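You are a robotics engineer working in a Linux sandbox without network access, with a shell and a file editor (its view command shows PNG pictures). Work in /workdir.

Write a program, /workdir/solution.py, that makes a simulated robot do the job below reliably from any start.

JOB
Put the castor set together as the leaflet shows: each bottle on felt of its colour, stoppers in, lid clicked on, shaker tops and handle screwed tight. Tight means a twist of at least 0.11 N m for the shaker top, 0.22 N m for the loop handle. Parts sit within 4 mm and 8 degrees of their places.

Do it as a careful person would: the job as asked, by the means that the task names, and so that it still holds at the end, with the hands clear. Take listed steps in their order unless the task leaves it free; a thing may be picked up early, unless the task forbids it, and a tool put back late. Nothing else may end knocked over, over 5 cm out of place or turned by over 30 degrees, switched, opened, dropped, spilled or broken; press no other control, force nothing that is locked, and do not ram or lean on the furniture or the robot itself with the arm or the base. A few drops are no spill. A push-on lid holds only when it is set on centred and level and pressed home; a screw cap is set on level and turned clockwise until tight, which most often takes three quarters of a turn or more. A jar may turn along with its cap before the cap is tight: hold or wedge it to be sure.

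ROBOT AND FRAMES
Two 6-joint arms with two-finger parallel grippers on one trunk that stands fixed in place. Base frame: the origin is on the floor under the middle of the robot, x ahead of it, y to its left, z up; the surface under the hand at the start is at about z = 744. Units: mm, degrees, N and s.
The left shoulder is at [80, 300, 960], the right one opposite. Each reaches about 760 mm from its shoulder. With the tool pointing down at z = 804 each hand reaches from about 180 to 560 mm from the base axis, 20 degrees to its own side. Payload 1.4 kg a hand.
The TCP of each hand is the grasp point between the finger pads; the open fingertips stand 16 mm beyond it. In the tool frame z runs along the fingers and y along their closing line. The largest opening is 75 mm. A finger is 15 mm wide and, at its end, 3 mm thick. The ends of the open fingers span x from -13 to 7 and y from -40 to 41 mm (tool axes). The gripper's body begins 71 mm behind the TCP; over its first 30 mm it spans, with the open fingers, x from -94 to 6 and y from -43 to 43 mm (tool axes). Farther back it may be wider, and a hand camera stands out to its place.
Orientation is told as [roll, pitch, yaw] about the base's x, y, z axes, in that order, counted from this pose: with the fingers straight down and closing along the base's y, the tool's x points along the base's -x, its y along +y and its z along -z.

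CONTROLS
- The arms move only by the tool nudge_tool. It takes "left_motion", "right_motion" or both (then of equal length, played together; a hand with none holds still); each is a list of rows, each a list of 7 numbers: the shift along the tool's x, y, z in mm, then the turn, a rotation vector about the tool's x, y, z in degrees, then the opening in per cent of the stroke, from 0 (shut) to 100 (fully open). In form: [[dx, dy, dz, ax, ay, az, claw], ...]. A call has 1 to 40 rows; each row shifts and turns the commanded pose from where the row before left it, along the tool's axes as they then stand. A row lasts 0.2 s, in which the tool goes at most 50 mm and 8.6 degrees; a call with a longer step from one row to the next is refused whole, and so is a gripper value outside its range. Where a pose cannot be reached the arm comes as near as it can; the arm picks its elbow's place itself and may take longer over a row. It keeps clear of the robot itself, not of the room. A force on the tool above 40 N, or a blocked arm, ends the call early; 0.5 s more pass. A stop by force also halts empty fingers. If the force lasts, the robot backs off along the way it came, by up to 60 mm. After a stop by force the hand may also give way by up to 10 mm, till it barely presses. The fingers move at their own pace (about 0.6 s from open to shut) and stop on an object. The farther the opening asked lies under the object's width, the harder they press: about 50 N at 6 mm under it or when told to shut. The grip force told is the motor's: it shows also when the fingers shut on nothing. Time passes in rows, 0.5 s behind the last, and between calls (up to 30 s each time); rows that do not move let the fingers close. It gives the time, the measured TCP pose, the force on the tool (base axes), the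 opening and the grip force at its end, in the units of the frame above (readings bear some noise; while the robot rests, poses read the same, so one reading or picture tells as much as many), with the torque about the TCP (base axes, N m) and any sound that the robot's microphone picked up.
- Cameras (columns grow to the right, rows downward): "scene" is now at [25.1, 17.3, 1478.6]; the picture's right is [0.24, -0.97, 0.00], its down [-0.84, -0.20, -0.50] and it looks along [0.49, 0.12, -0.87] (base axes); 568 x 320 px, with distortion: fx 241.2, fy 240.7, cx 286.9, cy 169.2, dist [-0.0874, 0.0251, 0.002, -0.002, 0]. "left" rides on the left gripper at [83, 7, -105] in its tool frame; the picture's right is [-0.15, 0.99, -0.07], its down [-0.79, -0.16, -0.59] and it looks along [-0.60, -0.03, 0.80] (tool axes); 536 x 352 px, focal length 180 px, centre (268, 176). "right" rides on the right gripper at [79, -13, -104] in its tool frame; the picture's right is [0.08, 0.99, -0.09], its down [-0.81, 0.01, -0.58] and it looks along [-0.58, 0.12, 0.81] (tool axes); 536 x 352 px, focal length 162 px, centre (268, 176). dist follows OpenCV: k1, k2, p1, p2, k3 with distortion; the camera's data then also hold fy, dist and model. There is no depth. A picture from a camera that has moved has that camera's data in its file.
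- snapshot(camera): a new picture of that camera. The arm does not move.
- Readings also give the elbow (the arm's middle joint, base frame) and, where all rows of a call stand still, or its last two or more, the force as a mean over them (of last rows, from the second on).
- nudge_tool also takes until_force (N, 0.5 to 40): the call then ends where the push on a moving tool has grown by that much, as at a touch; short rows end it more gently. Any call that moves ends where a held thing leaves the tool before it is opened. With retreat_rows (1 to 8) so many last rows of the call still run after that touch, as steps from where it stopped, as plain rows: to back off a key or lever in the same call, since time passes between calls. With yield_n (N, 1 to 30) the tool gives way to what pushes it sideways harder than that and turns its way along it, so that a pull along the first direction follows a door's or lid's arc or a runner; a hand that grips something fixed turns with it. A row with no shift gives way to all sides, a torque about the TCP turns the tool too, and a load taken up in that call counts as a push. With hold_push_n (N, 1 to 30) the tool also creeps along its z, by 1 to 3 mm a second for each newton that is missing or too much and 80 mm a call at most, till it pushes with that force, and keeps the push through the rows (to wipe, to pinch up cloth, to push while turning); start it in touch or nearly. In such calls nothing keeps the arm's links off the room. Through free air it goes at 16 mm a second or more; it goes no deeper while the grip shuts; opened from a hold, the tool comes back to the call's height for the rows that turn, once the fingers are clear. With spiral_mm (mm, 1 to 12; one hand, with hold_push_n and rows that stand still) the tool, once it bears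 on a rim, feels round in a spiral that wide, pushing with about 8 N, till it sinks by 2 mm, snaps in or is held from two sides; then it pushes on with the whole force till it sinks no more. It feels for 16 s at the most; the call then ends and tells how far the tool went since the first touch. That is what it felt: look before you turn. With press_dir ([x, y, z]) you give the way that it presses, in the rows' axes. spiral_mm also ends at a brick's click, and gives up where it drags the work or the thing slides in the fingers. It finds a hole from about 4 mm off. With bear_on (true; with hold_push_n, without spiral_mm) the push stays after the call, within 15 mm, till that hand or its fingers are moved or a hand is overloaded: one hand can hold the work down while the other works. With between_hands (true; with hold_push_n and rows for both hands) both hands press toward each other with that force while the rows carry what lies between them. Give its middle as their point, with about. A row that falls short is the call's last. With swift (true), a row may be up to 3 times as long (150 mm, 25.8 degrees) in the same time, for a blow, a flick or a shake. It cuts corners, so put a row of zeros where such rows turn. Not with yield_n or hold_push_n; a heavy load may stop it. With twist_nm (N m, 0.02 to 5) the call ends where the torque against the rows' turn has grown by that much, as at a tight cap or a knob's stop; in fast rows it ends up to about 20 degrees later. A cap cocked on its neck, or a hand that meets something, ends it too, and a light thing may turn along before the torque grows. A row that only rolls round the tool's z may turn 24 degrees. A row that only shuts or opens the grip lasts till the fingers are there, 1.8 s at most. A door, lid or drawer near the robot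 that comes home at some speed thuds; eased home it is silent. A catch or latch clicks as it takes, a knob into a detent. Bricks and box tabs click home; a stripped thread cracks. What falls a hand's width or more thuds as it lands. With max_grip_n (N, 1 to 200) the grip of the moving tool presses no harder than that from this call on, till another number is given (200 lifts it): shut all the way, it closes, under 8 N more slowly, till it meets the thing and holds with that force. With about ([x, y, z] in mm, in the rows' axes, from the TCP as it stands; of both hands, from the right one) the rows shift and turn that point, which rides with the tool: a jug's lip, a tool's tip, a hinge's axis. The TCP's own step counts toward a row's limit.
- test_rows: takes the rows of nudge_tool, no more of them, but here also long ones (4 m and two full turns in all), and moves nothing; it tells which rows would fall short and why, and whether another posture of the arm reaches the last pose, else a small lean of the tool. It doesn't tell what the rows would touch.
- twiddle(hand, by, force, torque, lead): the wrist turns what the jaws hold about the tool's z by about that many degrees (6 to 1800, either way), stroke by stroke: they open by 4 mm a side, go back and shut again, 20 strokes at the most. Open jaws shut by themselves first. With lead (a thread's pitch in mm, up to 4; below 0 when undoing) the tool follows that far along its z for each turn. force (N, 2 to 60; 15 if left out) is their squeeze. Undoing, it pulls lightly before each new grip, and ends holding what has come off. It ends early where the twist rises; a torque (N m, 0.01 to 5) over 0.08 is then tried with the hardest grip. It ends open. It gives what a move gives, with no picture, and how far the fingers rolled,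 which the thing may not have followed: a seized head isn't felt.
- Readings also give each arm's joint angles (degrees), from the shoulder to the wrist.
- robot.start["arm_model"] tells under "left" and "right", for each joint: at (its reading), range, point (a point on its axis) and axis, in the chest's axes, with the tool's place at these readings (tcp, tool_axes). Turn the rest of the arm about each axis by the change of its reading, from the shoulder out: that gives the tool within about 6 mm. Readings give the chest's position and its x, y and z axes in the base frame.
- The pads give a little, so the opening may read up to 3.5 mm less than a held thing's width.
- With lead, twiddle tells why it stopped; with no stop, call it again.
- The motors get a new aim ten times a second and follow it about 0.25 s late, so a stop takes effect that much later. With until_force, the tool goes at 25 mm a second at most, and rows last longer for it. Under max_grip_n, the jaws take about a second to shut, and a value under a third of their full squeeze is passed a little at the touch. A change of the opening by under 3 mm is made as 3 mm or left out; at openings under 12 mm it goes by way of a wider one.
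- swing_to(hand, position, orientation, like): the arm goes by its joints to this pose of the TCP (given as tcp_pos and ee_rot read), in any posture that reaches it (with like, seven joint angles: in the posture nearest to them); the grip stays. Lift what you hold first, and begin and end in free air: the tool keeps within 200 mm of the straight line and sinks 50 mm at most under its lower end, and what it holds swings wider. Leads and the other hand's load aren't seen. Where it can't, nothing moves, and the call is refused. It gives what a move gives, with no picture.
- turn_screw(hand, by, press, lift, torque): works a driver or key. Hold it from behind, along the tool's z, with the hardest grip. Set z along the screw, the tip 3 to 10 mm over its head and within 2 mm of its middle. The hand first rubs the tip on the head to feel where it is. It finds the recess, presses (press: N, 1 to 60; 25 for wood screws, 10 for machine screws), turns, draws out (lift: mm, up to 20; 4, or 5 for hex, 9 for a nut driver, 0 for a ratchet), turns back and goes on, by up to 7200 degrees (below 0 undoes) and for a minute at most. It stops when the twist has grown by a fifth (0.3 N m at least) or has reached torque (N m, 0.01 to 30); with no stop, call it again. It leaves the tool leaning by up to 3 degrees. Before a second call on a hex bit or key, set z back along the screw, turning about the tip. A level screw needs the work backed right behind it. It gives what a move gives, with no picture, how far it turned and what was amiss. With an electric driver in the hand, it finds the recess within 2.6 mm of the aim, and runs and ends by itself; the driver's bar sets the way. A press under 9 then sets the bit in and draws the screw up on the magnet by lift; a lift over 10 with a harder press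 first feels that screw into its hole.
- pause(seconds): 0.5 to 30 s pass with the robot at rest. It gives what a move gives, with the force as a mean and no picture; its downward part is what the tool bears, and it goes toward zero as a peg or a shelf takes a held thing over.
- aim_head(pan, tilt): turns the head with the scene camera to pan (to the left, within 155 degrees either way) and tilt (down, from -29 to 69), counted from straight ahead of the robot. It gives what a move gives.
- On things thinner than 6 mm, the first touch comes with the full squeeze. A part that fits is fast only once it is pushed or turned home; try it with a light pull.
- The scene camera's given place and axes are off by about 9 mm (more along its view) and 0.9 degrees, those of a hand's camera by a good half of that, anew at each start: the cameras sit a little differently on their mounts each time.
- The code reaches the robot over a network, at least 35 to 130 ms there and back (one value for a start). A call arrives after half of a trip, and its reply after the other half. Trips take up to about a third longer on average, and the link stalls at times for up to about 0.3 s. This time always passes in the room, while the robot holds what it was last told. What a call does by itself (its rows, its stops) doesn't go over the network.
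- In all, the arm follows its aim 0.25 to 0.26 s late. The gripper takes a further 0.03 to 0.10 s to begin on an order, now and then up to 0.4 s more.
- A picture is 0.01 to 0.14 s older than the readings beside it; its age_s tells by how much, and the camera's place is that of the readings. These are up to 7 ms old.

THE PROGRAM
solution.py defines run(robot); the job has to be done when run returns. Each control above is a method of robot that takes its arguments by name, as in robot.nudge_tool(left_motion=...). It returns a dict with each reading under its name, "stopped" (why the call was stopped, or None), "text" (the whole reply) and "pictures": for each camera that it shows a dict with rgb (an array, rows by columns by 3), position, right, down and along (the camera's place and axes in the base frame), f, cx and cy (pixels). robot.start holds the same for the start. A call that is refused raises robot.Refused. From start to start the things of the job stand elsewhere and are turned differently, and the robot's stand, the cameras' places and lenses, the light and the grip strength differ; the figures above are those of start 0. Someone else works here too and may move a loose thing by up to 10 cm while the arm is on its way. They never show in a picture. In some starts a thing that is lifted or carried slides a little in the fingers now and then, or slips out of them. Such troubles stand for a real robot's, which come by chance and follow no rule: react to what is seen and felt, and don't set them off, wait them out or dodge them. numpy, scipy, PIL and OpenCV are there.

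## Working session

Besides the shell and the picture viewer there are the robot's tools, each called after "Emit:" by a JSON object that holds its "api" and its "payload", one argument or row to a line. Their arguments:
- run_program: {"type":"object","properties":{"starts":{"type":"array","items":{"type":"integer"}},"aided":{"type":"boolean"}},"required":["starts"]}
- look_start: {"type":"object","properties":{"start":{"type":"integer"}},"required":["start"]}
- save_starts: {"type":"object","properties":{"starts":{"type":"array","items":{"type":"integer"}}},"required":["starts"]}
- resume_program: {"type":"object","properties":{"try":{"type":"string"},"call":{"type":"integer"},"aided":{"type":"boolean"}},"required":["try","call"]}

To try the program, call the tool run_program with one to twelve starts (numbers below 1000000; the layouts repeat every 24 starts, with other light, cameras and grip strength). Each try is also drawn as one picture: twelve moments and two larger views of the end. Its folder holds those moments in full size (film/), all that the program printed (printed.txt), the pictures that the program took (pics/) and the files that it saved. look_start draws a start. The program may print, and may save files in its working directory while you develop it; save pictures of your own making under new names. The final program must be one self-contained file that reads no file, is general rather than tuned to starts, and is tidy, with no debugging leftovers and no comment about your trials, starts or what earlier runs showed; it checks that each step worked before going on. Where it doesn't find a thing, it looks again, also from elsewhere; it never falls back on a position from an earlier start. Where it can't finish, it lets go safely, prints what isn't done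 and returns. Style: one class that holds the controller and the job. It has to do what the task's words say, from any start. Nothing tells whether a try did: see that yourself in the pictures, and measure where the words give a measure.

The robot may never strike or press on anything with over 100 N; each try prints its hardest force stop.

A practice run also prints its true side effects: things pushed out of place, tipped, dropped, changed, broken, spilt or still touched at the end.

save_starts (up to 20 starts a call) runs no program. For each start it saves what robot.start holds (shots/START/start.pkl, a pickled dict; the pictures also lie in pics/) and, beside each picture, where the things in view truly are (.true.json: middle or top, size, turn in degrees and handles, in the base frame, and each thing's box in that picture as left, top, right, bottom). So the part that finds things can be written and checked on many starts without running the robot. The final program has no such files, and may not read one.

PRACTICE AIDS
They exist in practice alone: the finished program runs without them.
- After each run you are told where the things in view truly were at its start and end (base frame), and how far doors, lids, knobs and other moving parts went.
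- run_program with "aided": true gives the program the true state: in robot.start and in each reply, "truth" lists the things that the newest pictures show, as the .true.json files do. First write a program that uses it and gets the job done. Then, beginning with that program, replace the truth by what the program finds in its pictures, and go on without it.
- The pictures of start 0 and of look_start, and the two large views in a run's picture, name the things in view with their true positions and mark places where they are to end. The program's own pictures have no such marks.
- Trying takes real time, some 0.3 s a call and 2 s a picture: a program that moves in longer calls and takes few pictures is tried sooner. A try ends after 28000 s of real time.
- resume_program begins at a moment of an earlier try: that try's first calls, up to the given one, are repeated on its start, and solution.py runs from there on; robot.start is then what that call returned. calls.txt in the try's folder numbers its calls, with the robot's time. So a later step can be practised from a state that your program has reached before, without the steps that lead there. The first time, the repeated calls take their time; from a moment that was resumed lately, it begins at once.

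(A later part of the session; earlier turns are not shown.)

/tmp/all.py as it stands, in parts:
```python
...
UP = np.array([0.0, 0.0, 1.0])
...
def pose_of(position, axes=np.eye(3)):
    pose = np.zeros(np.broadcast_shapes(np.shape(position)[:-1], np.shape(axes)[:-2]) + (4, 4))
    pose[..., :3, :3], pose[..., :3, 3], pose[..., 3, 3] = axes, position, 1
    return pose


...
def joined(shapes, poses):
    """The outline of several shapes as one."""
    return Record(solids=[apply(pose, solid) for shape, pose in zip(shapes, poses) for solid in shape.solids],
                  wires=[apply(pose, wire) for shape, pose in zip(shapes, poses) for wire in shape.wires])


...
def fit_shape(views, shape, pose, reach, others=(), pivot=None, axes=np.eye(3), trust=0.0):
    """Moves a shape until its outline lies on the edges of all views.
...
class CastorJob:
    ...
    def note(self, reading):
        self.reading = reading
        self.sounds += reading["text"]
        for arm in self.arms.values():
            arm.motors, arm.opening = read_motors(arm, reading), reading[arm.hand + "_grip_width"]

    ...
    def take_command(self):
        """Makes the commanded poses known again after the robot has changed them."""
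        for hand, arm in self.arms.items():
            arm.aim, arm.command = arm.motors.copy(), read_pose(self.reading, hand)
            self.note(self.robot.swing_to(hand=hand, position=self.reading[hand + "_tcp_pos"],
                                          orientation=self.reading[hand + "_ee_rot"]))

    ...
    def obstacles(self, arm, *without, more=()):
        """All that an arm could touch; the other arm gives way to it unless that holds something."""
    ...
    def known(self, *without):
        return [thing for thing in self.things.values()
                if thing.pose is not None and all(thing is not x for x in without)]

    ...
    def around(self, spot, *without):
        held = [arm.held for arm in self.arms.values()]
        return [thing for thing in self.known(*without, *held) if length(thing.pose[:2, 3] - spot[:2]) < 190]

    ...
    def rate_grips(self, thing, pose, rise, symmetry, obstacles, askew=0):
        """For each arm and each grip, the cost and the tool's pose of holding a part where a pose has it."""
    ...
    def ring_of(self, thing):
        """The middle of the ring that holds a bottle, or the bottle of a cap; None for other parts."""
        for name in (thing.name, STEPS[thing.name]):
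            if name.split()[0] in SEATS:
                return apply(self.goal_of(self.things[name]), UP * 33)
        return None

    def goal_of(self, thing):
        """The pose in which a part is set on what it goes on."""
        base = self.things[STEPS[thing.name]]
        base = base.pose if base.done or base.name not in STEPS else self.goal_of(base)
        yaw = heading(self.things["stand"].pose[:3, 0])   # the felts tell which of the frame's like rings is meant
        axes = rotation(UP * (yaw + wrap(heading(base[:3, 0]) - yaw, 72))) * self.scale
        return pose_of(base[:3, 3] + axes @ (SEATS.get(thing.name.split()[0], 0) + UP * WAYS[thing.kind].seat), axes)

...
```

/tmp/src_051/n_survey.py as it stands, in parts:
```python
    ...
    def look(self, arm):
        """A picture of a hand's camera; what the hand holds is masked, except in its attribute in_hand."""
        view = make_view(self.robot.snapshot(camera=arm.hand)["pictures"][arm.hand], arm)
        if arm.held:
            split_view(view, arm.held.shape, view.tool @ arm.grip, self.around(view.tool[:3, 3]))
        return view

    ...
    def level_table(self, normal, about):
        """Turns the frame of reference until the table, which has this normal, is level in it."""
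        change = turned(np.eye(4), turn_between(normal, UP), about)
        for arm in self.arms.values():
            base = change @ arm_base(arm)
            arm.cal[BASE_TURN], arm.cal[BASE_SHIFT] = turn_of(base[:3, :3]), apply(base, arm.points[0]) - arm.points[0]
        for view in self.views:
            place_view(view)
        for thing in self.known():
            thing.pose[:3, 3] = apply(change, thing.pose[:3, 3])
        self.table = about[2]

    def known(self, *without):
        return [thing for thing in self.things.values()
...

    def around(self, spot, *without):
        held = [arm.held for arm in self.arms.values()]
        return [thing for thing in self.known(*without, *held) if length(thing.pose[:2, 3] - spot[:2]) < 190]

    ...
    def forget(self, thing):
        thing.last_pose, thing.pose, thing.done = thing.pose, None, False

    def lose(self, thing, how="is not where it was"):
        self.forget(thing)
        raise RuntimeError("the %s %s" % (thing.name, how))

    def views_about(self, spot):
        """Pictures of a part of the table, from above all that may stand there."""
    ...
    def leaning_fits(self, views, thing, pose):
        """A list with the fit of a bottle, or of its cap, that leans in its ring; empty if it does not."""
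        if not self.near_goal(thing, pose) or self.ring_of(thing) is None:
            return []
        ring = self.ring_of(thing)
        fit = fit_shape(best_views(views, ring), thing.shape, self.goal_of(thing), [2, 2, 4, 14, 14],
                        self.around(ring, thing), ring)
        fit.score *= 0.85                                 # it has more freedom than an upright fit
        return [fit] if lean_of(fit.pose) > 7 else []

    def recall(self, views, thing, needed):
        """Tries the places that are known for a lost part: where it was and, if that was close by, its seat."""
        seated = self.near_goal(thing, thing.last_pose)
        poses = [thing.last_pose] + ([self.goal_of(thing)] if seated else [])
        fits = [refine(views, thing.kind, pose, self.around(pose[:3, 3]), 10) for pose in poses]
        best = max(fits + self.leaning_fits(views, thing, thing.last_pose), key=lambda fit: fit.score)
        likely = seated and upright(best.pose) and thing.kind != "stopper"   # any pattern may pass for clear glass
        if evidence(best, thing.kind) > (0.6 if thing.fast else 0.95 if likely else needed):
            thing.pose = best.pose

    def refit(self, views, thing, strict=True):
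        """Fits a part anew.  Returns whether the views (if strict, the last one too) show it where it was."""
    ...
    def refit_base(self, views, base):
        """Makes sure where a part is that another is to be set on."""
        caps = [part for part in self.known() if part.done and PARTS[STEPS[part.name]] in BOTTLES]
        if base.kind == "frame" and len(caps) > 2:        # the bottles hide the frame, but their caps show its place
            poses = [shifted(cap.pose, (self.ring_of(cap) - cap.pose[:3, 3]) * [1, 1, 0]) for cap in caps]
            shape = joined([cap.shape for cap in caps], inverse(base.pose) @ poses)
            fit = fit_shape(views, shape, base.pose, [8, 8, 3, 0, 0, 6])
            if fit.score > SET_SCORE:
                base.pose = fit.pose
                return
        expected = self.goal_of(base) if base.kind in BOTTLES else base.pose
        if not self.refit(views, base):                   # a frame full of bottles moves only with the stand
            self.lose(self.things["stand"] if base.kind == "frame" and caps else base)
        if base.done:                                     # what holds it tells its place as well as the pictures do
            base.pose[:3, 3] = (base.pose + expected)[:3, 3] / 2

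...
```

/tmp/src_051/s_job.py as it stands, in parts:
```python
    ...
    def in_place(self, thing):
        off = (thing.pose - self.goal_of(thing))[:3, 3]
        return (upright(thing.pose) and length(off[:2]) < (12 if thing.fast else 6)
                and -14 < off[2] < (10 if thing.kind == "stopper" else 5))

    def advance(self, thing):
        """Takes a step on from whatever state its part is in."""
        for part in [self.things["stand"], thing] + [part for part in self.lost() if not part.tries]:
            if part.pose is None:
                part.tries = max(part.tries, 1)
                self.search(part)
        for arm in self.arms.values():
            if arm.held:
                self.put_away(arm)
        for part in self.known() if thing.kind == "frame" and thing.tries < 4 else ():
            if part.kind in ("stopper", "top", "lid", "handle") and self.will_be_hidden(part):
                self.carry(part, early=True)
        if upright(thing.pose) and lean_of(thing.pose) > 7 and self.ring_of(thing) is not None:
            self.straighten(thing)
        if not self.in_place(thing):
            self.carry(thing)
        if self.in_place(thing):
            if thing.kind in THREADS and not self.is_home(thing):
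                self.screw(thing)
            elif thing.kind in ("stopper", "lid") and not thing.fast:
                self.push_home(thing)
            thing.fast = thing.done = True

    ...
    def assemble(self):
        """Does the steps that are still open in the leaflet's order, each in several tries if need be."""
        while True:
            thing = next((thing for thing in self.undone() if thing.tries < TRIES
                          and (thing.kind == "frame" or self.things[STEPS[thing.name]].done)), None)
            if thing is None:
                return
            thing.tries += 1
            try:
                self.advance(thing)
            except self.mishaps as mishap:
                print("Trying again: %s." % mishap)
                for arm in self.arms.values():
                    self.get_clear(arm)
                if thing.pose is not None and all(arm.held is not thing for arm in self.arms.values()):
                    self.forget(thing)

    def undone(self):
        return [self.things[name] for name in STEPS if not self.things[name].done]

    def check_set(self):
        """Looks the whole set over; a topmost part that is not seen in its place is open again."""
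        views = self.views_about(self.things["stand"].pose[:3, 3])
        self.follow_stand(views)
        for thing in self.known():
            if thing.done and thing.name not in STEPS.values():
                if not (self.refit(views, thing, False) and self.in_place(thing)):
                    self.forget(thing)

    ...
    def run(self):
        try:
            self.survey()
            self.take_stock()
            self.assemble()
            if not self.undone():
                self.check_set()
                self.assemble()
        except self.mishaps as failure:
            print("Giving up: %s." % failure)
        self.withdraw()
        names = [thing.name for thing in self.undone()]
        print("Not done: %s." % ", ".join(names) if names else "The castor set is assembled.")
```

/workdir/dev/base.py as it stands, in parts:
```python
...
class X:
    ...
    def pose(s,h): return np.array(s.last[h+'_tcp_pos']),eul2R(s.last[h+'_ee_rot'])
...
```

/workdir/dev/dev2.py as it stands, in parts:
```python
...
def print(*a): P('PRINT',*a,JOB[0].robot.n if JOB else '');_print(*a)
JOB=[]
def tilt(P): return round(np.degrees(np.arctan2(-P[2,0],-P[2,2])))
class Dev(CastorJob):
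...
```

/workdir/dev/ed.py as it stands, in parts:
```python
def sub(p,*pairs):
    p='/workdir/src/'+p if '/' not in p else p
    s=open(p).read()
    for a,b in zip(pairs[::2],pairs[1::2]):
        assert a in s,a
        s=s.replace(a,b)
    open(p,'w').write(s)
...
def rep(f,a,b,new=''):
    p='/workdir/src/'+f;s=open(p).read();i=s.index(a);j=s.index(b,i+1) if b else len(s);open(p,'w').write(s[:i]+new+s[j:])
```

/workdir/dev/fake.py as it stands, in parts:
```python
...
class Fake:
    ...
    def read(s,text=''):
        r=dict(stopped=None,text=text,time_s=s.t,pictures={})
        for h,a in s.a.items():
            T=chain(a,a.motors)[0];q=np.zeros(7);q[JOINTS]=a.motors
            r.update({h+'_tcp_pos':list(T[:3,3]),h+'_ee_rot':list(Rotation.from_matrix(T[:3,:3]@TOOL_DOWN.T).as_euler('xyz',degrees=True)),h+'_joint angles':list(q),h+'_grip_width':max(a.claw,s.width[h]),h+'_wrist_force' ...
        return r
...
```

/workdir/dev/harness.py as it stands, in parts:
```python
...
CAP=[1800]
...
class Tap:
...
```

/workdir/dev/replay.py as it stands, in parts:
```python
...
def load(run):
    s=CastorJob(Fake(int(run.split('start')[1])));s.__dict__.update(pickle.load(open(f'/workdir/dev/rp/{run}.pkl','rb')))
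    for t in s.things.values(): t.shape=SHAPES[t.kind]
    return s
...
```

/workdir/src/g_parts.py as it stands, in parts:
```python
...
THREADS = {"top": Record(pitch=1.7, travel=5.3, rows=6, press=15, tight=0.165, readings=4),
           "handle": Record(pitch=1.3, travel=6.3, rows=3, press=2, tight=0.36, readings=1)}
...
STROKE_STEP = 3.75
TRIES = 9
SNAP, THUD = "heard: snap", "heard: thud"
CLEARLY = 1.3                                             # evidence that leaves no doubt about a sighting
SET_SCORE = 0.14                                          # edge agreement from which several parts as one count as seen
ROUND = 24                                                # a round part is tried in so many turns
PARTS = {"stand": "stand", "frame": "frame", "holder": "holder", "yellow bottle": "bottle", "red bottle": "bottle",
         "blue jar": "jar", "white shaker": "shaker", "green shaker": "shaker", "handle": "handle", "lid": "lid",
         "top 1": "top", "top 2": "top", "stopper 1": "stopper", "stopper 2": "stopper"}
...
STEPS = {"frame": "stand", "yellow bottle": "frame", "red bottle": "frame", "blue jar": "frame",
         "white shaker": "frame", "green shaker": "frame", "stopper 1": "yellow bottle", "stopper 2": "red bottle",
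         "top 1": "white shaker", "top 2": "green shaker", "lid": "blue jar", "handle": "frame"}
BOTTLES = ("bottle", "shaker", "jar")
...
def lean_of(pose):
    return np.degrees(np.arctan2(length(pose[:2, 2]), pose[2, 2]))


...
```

```bash
cd /workdir/dev; cat harness.py dev2.py | cut -c1-260; ls rp | grep -c end_
```

```text
import pickle,time,os,glob,traceback,sys
np.set_printoptions(suppress=True,linewidth=200,precision=1)
NAMES={'castor stand':'stand','bottle frame':'frame','red vinegar bottle':'red','yellow oil bottle':'yellow','green pepper shaker':'green','white salt shaker':'white','blue mustard jar':'blue','glass stopper':'stopper','shaker top':'top','mustard lid':'lid','l
CAP=[1800]
class Cap(BaseException): pass
class Tap:
    def __init__(s,robot,n=0): s.r=robot;s.n=s.n0=n;s.start=robot.start;s.Refused=robot.Refused;s.truth=[];s.keep(robot.start)
    def keep(s,r):
        t=r.get('truth')
        if t: s.truth=t['things'] if isinstance(t,dict) else t
    def __getattr__(s,k):
        def f(**kw):
            if s.n-s.n0>CAP[0]: P('CAP',verdict(s.truth) if s.truth else '');raise Cap
            t0=time.time();cpu=time.process_time();s.n+=1;r=getattr(s.r,k)(**kw);s.keep(r);fr=sys._getframe(1);st=[]
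            while fr and fr.f_code.co_name not in('run','assemble','advance','main'): st.append(fr.f_code.co_name);fr=fr.f_back
            pickle.dump(dict(n=s.n,k=k,t0=t0,t1=time.time(),cpu=cpu,kw=kw,r={a:b for a,b in r.items() if a not in('pictures','truth')},truth=s.truth,st=list(dict.fromkeys(st[::-1])),arms={h:dict(aim=a.aim,lags=a.lags,way=a.way,claw=a.claw) for h,a in JOB[0].ar
            extra=[l for l in r['text'].split('\n') if l and not l.startswith(('time_s','left_','right_','chest','head'))]
            if k=='nudge_tool' and (r['stopped'] or any(w in r['text'] for w in('reach','sound','heard','click','thud'))): P('!!',s.n,' | '.join(dict.fromkeys(l for l in extra if not l.startswith(('left joints','right joints','stops so'))))[:130])
            return r
        return f
def save(job,name,tag=''):
    r,job.robot=job.robot,None;mh,job.mishaps=job.mishaps,None;rd=job.reading;job.reading={k:v for k,v in rd.items() if k!='pictures'}
    for v in job.views: v.edges={}
    pickle.dump((r.n,job.__dict__),open(name+'.pkl','wb'));job.robot=r;job.mishaps=mh;P('#',tag,name,'t',round(rd['time_s']))
def restore(cls,robot,run,name):
    n,d=pickle.load(open(f'/workdir/runs/{run}/{name}.pkl','rb'))
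    job=cls.__new__(cls);job.__dict__=d;job.robot=Tap(robot,n);job.mishaps=(RuntimeError,ValueError,robot.Refused);JOB[:]=[job]
    for a in job.arms.values():
        if not hasattr(a,'lags'): a.way=np.ones(6);a.lags=np.r_[FRICTION, np.zeros(7)];a.lag_doubt=np.diag(np.r_[np.full(12, 0.2 ** 2), 0])
    return job
FITS=[];_refine=refine
def refine(views,kind,*a,**k):
    f=_refine(views,kind,*a,**k);FITS[:]=[f];return f
SH=[];_fit=fit_shape
def fit_shape(*a,**k):
    f=_fit(*a,**k);SH[:]=SH[-1:]+[f];return f
_print=print
def P(*a):
    _print(*[np.round(x,1) if isinstance(x,(np.ndarray,float,list)) else x for x in a],file=open('log.txt','a'))
def print(*a): P('PRINT',*a,JOB[0].robot.n if JOB else '');_print(*a)
JOB=[]
def tilt(P): return round(np.degrees(np.arctan2(-P[2,0],-P[2,2])))
class Dev(CastorJob):
    def look(s,arm):
        v=super().look(arm);JOB[:]=[s]
        if s.known():
            for x in s.robot.truth:
                c=[t for t in s.known() if t.name.split()[0]==NAMES.get(x['name'])];d=min([length(middle_of(t.kind,t.pose)[:2]-x['centre'][:2]) for t in c]+[999])
                if 22<d<999 and not any(t is a.held for t in c for a in s.arms.values()) and x['centre'] not in s.__dict__.setdefault('told',[]): s.told.append(x['centre']);P('TRUTH off',x['name'],round(d),x['centre'],x['tilt'],'call',s.robot.n)
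            if not s.views: pickle.dump(Record(n=s.robot.n,rgb=cv2.imencode('.png',v.rgb)[1],pose=v.pose,tool=v.tool,f=v.f,centre=v.centre,opening=arm.opening,hand=arm.hand,held=arm.held and arm.held.name,grip=arm.grip,poses={k:t.pose for k,t in s.things.items
        return v
    def tr(s,t,pose=None):
        pose=t.pose if pose is None else pose;c=[x for x in s.robot.truth if NAMES.get(x['name'])==t.name.split()[0]]
        if not c or pose is None: return ''
        m=middle_of(t.kind,pose);x=min(c,key=lambda x:length(m-x['centre']));return f"e-t {np.round(m-x['centre'],1)} t{x['tilt']} y{x['yaw']:.0f}"
    def F(s,a): return np.array(s.reading[a.hand+'_wrist_force'])
    def take_stock(s):
        save(s,'sv');super().take_stock();P('stock',s.scale*100,s.table,repr([t.name for t in s.things.values() if t.pose is None]))
    def advance(s,t):
        save(s,'c%d'%s.robot.n,t.name.upper());super().advance(t)
        if t.done: P('  =>',(t.pose-s.goal_of(t))[:3,3],s.tr(t))
    def refit(s,views,t,*a,**k):
        r=super().refit(views,t,*a,**k);f=FITS[-1];P('  fit' if r else 'LOST',s.robot.n,t.name,len(views),f.step[:6 if t.kind in('frame','stand','handle') else 3],int(100*f.score),s.tr(t,f.pose));return r
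    def check_grip(s,a,v,*k):
        g=a.grip;super().check_grip(a,v,*k);P('  held' if g is a.grip else 'MOVED %s %s'%((a.grip-g)[:3,3].round(1),turn_of(rigid(a.grip)[:3,:3]@rigid(g)[:3,:3].T).round()),s.robot.n,a.opening,s.tr(a.held,s.carried(a)))
    def check_swing(s,a):
        SH.clear();r=super().check_swing(a);P('SWUNG' if r else '  side',s.robot.n,*[x for f in SH for x in(f.step[:6],int(100*f.score))],s.tr(a.held,s.carried(a)));return r
    def plan_carry(s,t,g,*a):
        r=super().plan_carry(t,g,*a);P(' plan' if r[2] is g else 'STAGE %s %s'%(t.name,r[2][:2,3]),r[0].arm.hand,tilt(r[0].tool),tilt(r[1].tool),r[0].width,'cost',r[0].cost,r[1].cost);return r
    def settle(s,*a,**k): s.err=super().settle(*a,**k);return s.err
    def drive(s,a,*k,**kw):
        r=super().drive(a,*k,**kw)
        if getattr(s,'T',None) is not None: s.trace.append('%.0f,%.0f,%.1f:%.0f'%(*(apply(tool_now(a),PAD)-apply(s.T,PAD)),s.F(a)[2]))
        return r
    def press(s,a,T,F,*k):
        s.T=T;s.trace=[];r=super().press(a,T,F,*k);s.T=None;P('  press',s.robot.n,s.err[:3],*s.trace,a.opening);return r
    def straighten(s,t): P('STRAIGHTEN',t.name,lean_of(t.pose),s.tr(t));super().straighten(t)
    def rethread(s,a,t): P('RETHREAD',s.tr(t));super().rethread(a,t);P('RETHREAD',s.tr(t))
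    def find_route(s,a,g,m,c):
        r=super().find_route(a,g,m,c)
        if m: P(' route',s.robot.n,c,r is not None)
        return r
    def search(s,t): super().search(t);P('FOUND',t.name,s.tr(t),s.robot.n)
    def start_thread(s,a,t):
        h=heading(tool_now(a)[:3,1]);r=super().start_thread(a,t);P('  thread' if r else 'LOOSE',round(wrap(h-heading(tool_now(a)[:3,1])-100)+100),s.tr(t,s.carried(a)));return r
    def stroke(s,a,t,turn):
        ti=tilt(tool_now(a));n=len(t.twists);super().stroke(a,t,turn);w=np.array(t.twists[n-1:]);x=s.tru(t);b=s.tru(s.things[STEPS[t.name] if t.kind=='top' else 'stand'])
        P('  stroke',s.robot.n,a.hand[0],ti,round(turn),'o%.0f'%a.opening,*(100*w[1:]).astype(int),'rel',round(wrap(x['yaw']-b['yaw'])),s.tr(t));return w
    def tru(s,t):
        c=[x for x in s.robot.truth if NAMES.get(x['name'])==t.name.split()[0]];return min(c,key=lambda x:length(middle_of(t.kind,t.pose)-x['centre'])) if c else dict(yaw=0,centre=[0,0,0],tilt=0)
    def withdraw(s):
        super().withdraw();import resource;P('END',s.robot.n,'t',s.reading['time_s'],'MB',resource.getrusage(0).ru_maxrss//1024,'cpu',time.process_time())
        if s.robot.truth: P('VERDICT',verdict(s.robot.truth))
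def verdict(T):
    g=lambda n:[x for x in T if NAMES.get(x['name'])==n];st=g('stand')[0];c=np.array(st['centre']);k=(g('frame')[0]['centre'][2]-c[2])/18;k=st.get('size',[180*k])[0]/180;o=[]
    for n,p,h in(('yellow','stopper',59),('red','stopper',59),('white','top',46.8),('green','top',46.8),('blue','lid',47.3)):
        b=np.array(g(n)[0]['centre']);x=min(g(p),key=lambda x:length(b-x['centre']));d=x['centre']-b
        o.append('%s %.0f %.0f/%.0f'%(n[0],length((b-c-rotation(UP*(st['yaw']+54))@SEATS[n]*k)[:2]),length(d[:2]),d[2]-h*k))
    d=g('handle')[0]['centre']-c;return '; '.join(o)+' handle %.0f/%.0f tilt %d'%(length(d[:2]),d[2]-102*k,max(x.get('tilt',0) for x in T if x['name'] in NAMES))
def run(robot):
    try: main(robot)
    except Cap: pass
16
```

```bash
cd /workdir/dev; export OPENBLAS_NUM_THREADS=1; cat > a63.py <<'E'
from replay import *
for f in sorted(glob.glob('rp/end_*.pkl')):
    run=f[3:-4];s=load(run);V=s.views;o=[]
    for cap in s.known():
        if cap.name in STEPS and PARTS[STEPS[cap.name]] in BOTTLES:
            b=s.things[STEPS[cap.name]];ring=s.ring_of(b);sh=joined([b.shape,cap.shape],[np.eye(4),inverse(b.pose)@cap.pose]);O=s.around(ring,b,cap)
            u,l=(fit_shape(V,sh,b.pose,r,O,ring) for r in([4,4,4,3,3],[3,3,4,14,14]))
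            o.append('%d %.2f L%.0f'%(100*u.score,l.score/u.score,lean_of(l.pose)))
    print(run[-3:],' | '.join(o),flush=True)
E
python3 a63.py
```

```text
216 37 1.00 L1 | 29 0.99 L3 | 38 1.00 L1 | 32 1.00 L2 | 36 0.99 L2
221 31 1.01 L4 | 33 1.01 L4 | 31 1.00 L1 | 31 1.00 L2 | 34 0.96 L2
224 36 1.00 L2 | 33 1.00 L1 | 28 1.00 L1 | 31 1.00 L1 | 31 1.00 L1
227 31 1.00 L0 | 33 1.00 L1 | 34 1.01 L1 | 30 1.00 L2 | 33 1.00 L1
229 33 1.00 L3 | 35 1.00 L1 | 31 1.00 L4 | 34 1.00 L1 | 37 1.00 L0
230 32 1.00 L1 | 33 1.00 L2 | 33 1.00 L0 | 34 1.00 L0 | 33 0.99 L2
232 33 1.00 L1 | 34 1.00 L4 | 31 1.01 L1 | 27 0.98 L1 | 25 1.03 L1
218 29 1.00 L1 | 35 1.00 L1 | 39 1.00 L1 | 30 1.00 L3 | 42 1.00 L0
220 29 1.00 L2 | 35 1.00 L1 | 35 1.01 L0 | 28 1.01 L2 | 28 1.01 L2
222 31 1.00 L2 | 39 1.01 L1 | 31 1.00 L2 | 35 0.99 L2 | 34 1.00 L1
223 37 1.00 L2 | 35 1.00 L1 | 38 1.00 L1 | 17 1.90 L12 | 34 1.00 L2
225 29 0.99 L1 | 32 1.02 L4 | 31 0.99 L2 | 36 1.00 L4 | 35 0.99 L4
226 29 1.00 L2 | 32 1.00 L3 | 35 1.00 L2 | 27 1.00 L1 | 31 1.00 L2
228 31 1.00 L1 | 27 1.00 L3 | 31 1.00 L1 | 37 0.99 L2 | 36 0.99 L2
231 28 1.01 L2 | 36 1.00 L0 | 36 1.00 L1 | 38 1.00 L1 | 34 1.00 L1
233 32 1.01 L0 | 35 0.99 L1 | 33 1.00 L2 | 29 1.00 L1 | 34 1.00 L0
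```

```bash
cd /workdir/dev; export OPENBLAS_NUM_THREADS=1; python3 - <<'E'
from ed import *
sub('n_survey.py','''    def recall(self''','''    def check_lean(self, views, cap):
        """Opens the step of a cap again if its bottle has come to lean in the ring."""
        bottle, ring = self.things[STEPS[cap.name]], self.ring_of(cap)
        seat = pose_of(UP * (inverse(bottle.pose) @ cap.pose)[2, 3])
        shape, others = joined([bottle.shape, cap.shape], [np.eye(4), seat]), self.around(ring, bottle, cap)
        straight, leaning = (fit_shape(views, shape, self.goal_of(bottle), [4, 4, 4, lean, lean], others, ring)
                             for lean in (3, 14))
        if lean_of(leaning.pose) > MOST_LEAN and leaning.score > 1.1 * straight.score:
            cap.pose, cap.done = leaning.pose @ seat, False

    def recall(self''','lean_of(fit.pose) > 7','lean_of(fit.pose) > MOST_LEAN')
sub('g_parts.py','TRIES = 9\n','TRIES = 9\nMOST_LEAN = 7.0                                           # a bottle that leans by more is righted\n')
sub('s_job.py','lean_of(thing.pose) > 7','lean_of(thing.pose) > MOST_LEAN')
sub('s_job.py','''        for thing in self.known():
            if thing.done and thing.name not in STEPS.values():
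                if not (self.refit(views, thing, False) and self.in_place(thing)):
                    self.forget(thing)
''','''        for cap in self.caps_on():
            self.check_lean(views, cap)
        for thing in self.caps_on() + [self.things["handle"]]:
            if not (self.refit(views, thing, False) and self.in_place(thing)):
                self.forget(thing)
''','''            if not self.undone():
                self.check_set()
                self.assemble()
''','''            for _ in range(2):
                if self.undone() or self.check_set():
                    break
                self.assemble()
''','''                self.forget(thing)

    def withdraw''','''                self.forget(thing)
        return not self.undone()

    def withdraw''','"""Looks the whole set over; a topmost part that is not seen in its place is open again."""','"""Returns whether the set looks right; a topmost part that is not seen in its place is open again."""')
sub('n_survey.py','''        caps = [part for part in self.known() if part.done and PARTS[STEPS[part.name]] in BOTTLES]
''','''        caps = self.caps_on()
''','''    def around(self''','''    def caps_on(self):
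        return [thing for thing in self.known() if thing.done and PARTS[STEPS[thing.name]] in BOTTLES]

    def around(self''')
rep('s_job.py','''        while True:
            thing = next''','''            thing.tries += 1''','''        while True:
            ready = [thing for thing in self.undone() if thing.tries < TRIES
                     and (thing.kind == "frame" or self.things[STEPS[thing.name]].done)]
            if not ready:
                return
            # A bottle that keeps failing lets the other bottles go first, as they may stand in its way.
            thing = next((part for part in ready if part.kind in BOTTLES and part.tries < TRIES - 4), ready[0])
''')
E
cat > rs.py <<'E'
def fill(s,upto=None):
    for n in STEPS:
        if n==upto: return
        t=s.things[n];t.pose=s.goal_of(t);t.done=t.fast=True
        if t.kind in THREADS: t.pose[2,3]-=THREADS[t.kind].travel*s.scale;t.twists=[.1]*9+[.6]*4
def again(robot,run):
    s=Dev(Tap(robot));JOB[:]=[s];d=pickle.load(open(f'/workdir/dev/rp/{run}.pkl','rb'));d.pop('reading');s.__dict__.update(d);s.views=[]
    s.note(robot.start);s.take_command()
    for a in s.arms.values(): a.claw=a.opening
    return s
def main(robot):
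    t=robot.start['time_s']
    if 2900<t<2960:
        s=again(robot,'051_start223');fill(s)
        for _ in range(2):
            if s.undone() or s.check_set(): break
            s.assemble()
    elif t<1000:
        s=again(robot,'051_start241');fill(s,'green shaker');s.forget(s.things['green shaker'])
        for n in list(STEPS)[6:]: s.things[n].tries=99
        s.assemble()
    else:
        s=again(robot,'050_start217');fill(s,'handle');s.forget(s.things['handle']);s.assemble()
    s.withdraw()
E
cd ..; ./mk.sh rs; awk 'length>120' src/*; grep -n snapshot runs/051_start241/calls.txt | sed -n '108,125p' | tr '\n' ';'; grep -n snapshot runs/050_start217/calls.txt | awk '$2>1800' | tr '\n' ';' | sed 's/ snapshot//g' | cut -c1-900; cd dev; python3 replay.py 050_start217+
```

```text
2364 solution.py
334:334 776.2 s snapshot;336:336 779.4 s snapshot;364:364 823.6 s snapshot;366:366 827.8 s snapshot;370:370 844.7 s snapshot;372:372 848.3 s snapshot;374:374 851.1 s snapshot;383:383 865.9 s snapshot;389:389 882.4 s snapshot;391:391 885.8 s snapshot;393:393 889.6 s snapshot;395:395 897.3 s snapshot;397:397 901.1 s snapshot;401:401 915.2 s snapshot;403:403 919.3 s snapshot;405:405 923.1 s snapshot;407:407 928.9 s snapshot;409:409 932.7 s snapshot;979:979 2074.8 s;982:982 2085.4 s;984:984 2089.1 s;990:990 2098.3 s;992:992 2107.8 s;994:994 2112.9 s;996:996 2115.8 s;998:998 2122.7 s;1000:1000 2126.5 s;1037:1037 2182.8 s;1039:1039 2187.6 s;1042:1042 2226.9 s;1044:1044 2230.5 s;1046:1046 2233.1 s;1052:1052 2242.4 s;1057:1057 2253.8 s;1059:1059 2257.0 s;1061:1061 2259.9 s;1063:1063 2261.7 s;1065:1065 2265.5 s;1069:1069 2283.7 s;1071:1071 2285.5 s;1073:1073 2287.3 s;1075:1075 2289.0 s;1077:1077 2291.8 s;1080:1080 2298.6 s;1082:1082 2301.4 s;1084:1084 2303.2 s;1086:1086 2305.0 s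;1088:1088 2306.8 s;1091:1091 2313.7 s;1093:1093 2316.6 s;1095:1095 2318.3 s;1097:1097 2320.2 s;1101:1101 2334.2 s;1103:1103 2337.1 s;1105:1105 2340.1 s;1107:1107 2345.1 s;1109:1109 2347.7 s;1111:1111 2350.8 s;1113:1113 2354.2 s;1115:1115 2362.5 s;1118:1118 2372.1 s;1120:1120 2375.2 s;1122:1122 2377.6 s;1124:1124 2382.0 s;1126:1126 2386.6 s;1128:1128 2389.2 s;1130
050_start217+ [582.25 -10.34 747.82] 1.06449755116056 119
```

Emit:
{"api": "resume_program", "payload": {
  "try": "051_start241",
  "call": 397,
  "aided": true
}}

```text
start 241: the program crashed; ended at 901 s after 0 calls; force stops 0; side effects: none; picture: runs/053_start241/film.png
truly, at the start (base frame, mm): castor stand middle [584.0, -10.0, 790.0], turned -17.0 degrees; bottle frame middle [514.0, -273.0, 761.0], turned -74.0 degrees; red vinegar bottle middle [729.0, 247.0, 801.0], turned 9.0 degrees; yellow oil bottle middle [324.0, 214.0, 801.0], turned 44.0 degrees; green pepper shaker middle [322.0, 326.0, 794.0], turned -20.0 degrees; white salt shaker middle [561.0, 222.0, 794.0], turned 68.0 degrees; blue mustard jar middle [512.0, 325.0, 790.0], turned -105.0 degrees; glass stopper middle [371.0, -184.0, 769.0], turned 2.0 degrees; glass stopper middle [560.0, -387.0, 769.0], turned 85.0 degrees; shaker top middle [432.0, 283.0, 758.0], turned -23.0 degrees; shaker top middle [363.0, -73.0, 758.0], turned -168.0 degrees; mustard lid middle [663.0, 224.0, 764.0], turned 117.0 degrees; loop handle middle [738.0, -215.0, 757.0], turned 11.0 degrees
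truly, at the end (base frame, mm): castor stand middle [584.0, -10.0, 790.0], turned -17.0 degrees; bottle frame middle [582.0, -15.0, 810.0], turned -16.0 degrees; red vinegar bottle middle [564.0, 46.0, 818.0], turned -5.0 degrees; yellow oil bottle middle [630.0, 26.0, 818.0], turned 82.0 degrees; green pepper shaker middle [246.0, 325.0, 766.0], turned -104.0 degrees; white salt shaker middle [526.0, -11.0, 811.0], turned 42.0 degrees; blue mustard jar middle [566.0, -65.0, 807.0], turned -155.0 degrees; glass stopper middle [371.0, -184.0, 769.0], turned 2.0 degrees; glass stopper middle [560.0, -387.0, 769.0], turned 85.0 degrees; shaker top middle [432.0, 283.0, 758.0], turned -23.0 degrees; shaker top middle [363.0, -73.0, 758.0], turned -168.0 degrees; mustard lid middle [663.0, 224.0, 764.0], turned 117.0 degrees; loop handle middle [738.0, -215.0, 757.0], turned 11.0 degrees; leaflet middle [178.0, 751.0, 879.0], turned -170.0 degrees
Traceback (most recent call last):
  File "solution.py", line 2339, in run
    try: main(robot)
         ~~~~^^^^^^^
  File "solution.py", line 2359, in main
    s=again(robot,'051_start241');fill(s,'green shaker');s.forget(s.things['green shaker'])
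  File "solution.py", line 2347, in again
    s=Dev(Tap(robot));JOB[:]=[s];d=pickle.load(open(f'/workdir/dev/rp/{run}.pkl','rb'));d.pop('reading');s.__dict__.update(d);s.views=[]
  File "solution.py", line 1148, in __init__
    self.arms = {hand: make_arm(robot.start, hand) for hand in HANDS}
                       ~~~~~~~~^^^^^^^^^^^^^^^^^^^
  File "solution.py", line 155, in make_arm
    mount=inverse(read_pose(start, hand)) @ told_pose(start["pictures"][hand]), cal=CAL_PRIOR.copy(),
                                                      ~~~~~~~~~~~~~~~~~^^^^^^
KeyError: 'right'
```

Emit:
{"api": "resume_program", "payload": {
  "try": "051_start223",
  "call": 1338,
  "aided": true
}}

```text
start 223: the program crashed; ended at 2939 s after 0 calls; force stops 0; side effects: none; picture: runs/054_start223/film.png
truly, at the start (base frame, mm): castor stand middle [474.0, 142.0, 790.0], turned 100.0 degrees; bottle frame middle [479.0, -206.0, 763.0], turned 25.0 degrees; red vinegar bottle middle [603.0, 169.0, 800.0], turned 108.0 degrees; yellow oil bottle middle [479.0, 373.0, 800.0], turned 139.0 degrees; green pepper shaker middle [544.0, 308.0, 793.0], turned -124.0 degrees; white salt shaker middle [663.0, 102.0, 793.0], turned 92.0 degrees; blue mustard jar middle [491.0, 447.0, 789.0], turned -91.0 degrees; glass stopper middle [563.0, -76.0, 771.0], turned -56.0 degrees; glass stopper middle [694.0, -181.0, 771.0], turned 112.0 degrees; shaker top middle [571.0, 364.0, 761.0], turned -180.0 degrees; shaker top middle [391.0, 387.0, 761.0], turned -169.0 degrees; mustard lid middle [406.0, 267.0, 766.0], turned -3.0 degrees; loop handle middle [517.0, 15.0, 760.0], turned 62.0 degrees
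truly, at the end (base frame, mm): castor stand middle [471.0, 142.0, 790.0], turned 98.0 degrees; bottle frame middle [473.0, 137.0, 808.0], turned 24.0 degrees; red vinegar bottle middle [433.0, 106.0, 815.0], turned 98.0 degrees; yellow oil bottle middle [424.0, 172.0, 818.0], turned 112.0 degrees; green pepper shaker middle [481.0, 194.0, 809.0], turned 91.0 degrees; white salt shaker middle [494.0, 94.0, 809.0], turned -17.0 degrees; blue mustard jar middle [523.0, 148.0, 805.0], turned -117.0 degrees; glass stopper middle [424.0, 184.0, 873.0], turned -37.0 degrees; glass stopper middle [433.0, 106.0, 872.0], turned 141.0 degrees; shaker top middle [494.0, 94.0, 854.0], turned -154.0 degrees; shaker top middle [481.0, 194.0, 854.0], turned 169.0 degrees; mustard lid middle [523.0, 148.0, 850.0], turned -20.0 degrees; loop handle middle [471.0, 142.0, 888.0], turned -60.0 degrees; leaflet middle [838.0, 155.0, 883.0], turned -82.0 degrees; stopper holder middle [641.0, -101.0, 763.0], turned -123.0 degrees
Traceback (most recent call last):
  File "solution.py", line 2339, in run
    try: main(robot)
         ~~~~^^^^^^^
  File "solution.py", line 2354, in main
    s=again(robot,'051_start223');fill(s)
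  File "solution.py", line 2347, in again
    s=Dev(Tap(robot));JOB[:]=[s];d=pickle.load(open(f'/workdir/dev/rp/{run}.pkl','rb'));d.pop('reading');s.__dict__.update(d);s.views=[]
  File "solution.py", line 1148, in __init__
    self.arms = {hand: make_arm(robot.start, hand) for hand in HANDS}
                       ~~~~~~~~^^^^^^^^^^^^^^^^^^^
  File "solution.py", line 155, in make_arm
    mount=inverse(read_pose(start, hand)) @ told_pose(start["pictures"][hand]), cal=CAL_PRIOR.copy(),
                                                      ~~~~~~~~~~~~~~~~~^^^^^^
KeyError: 'right'
```

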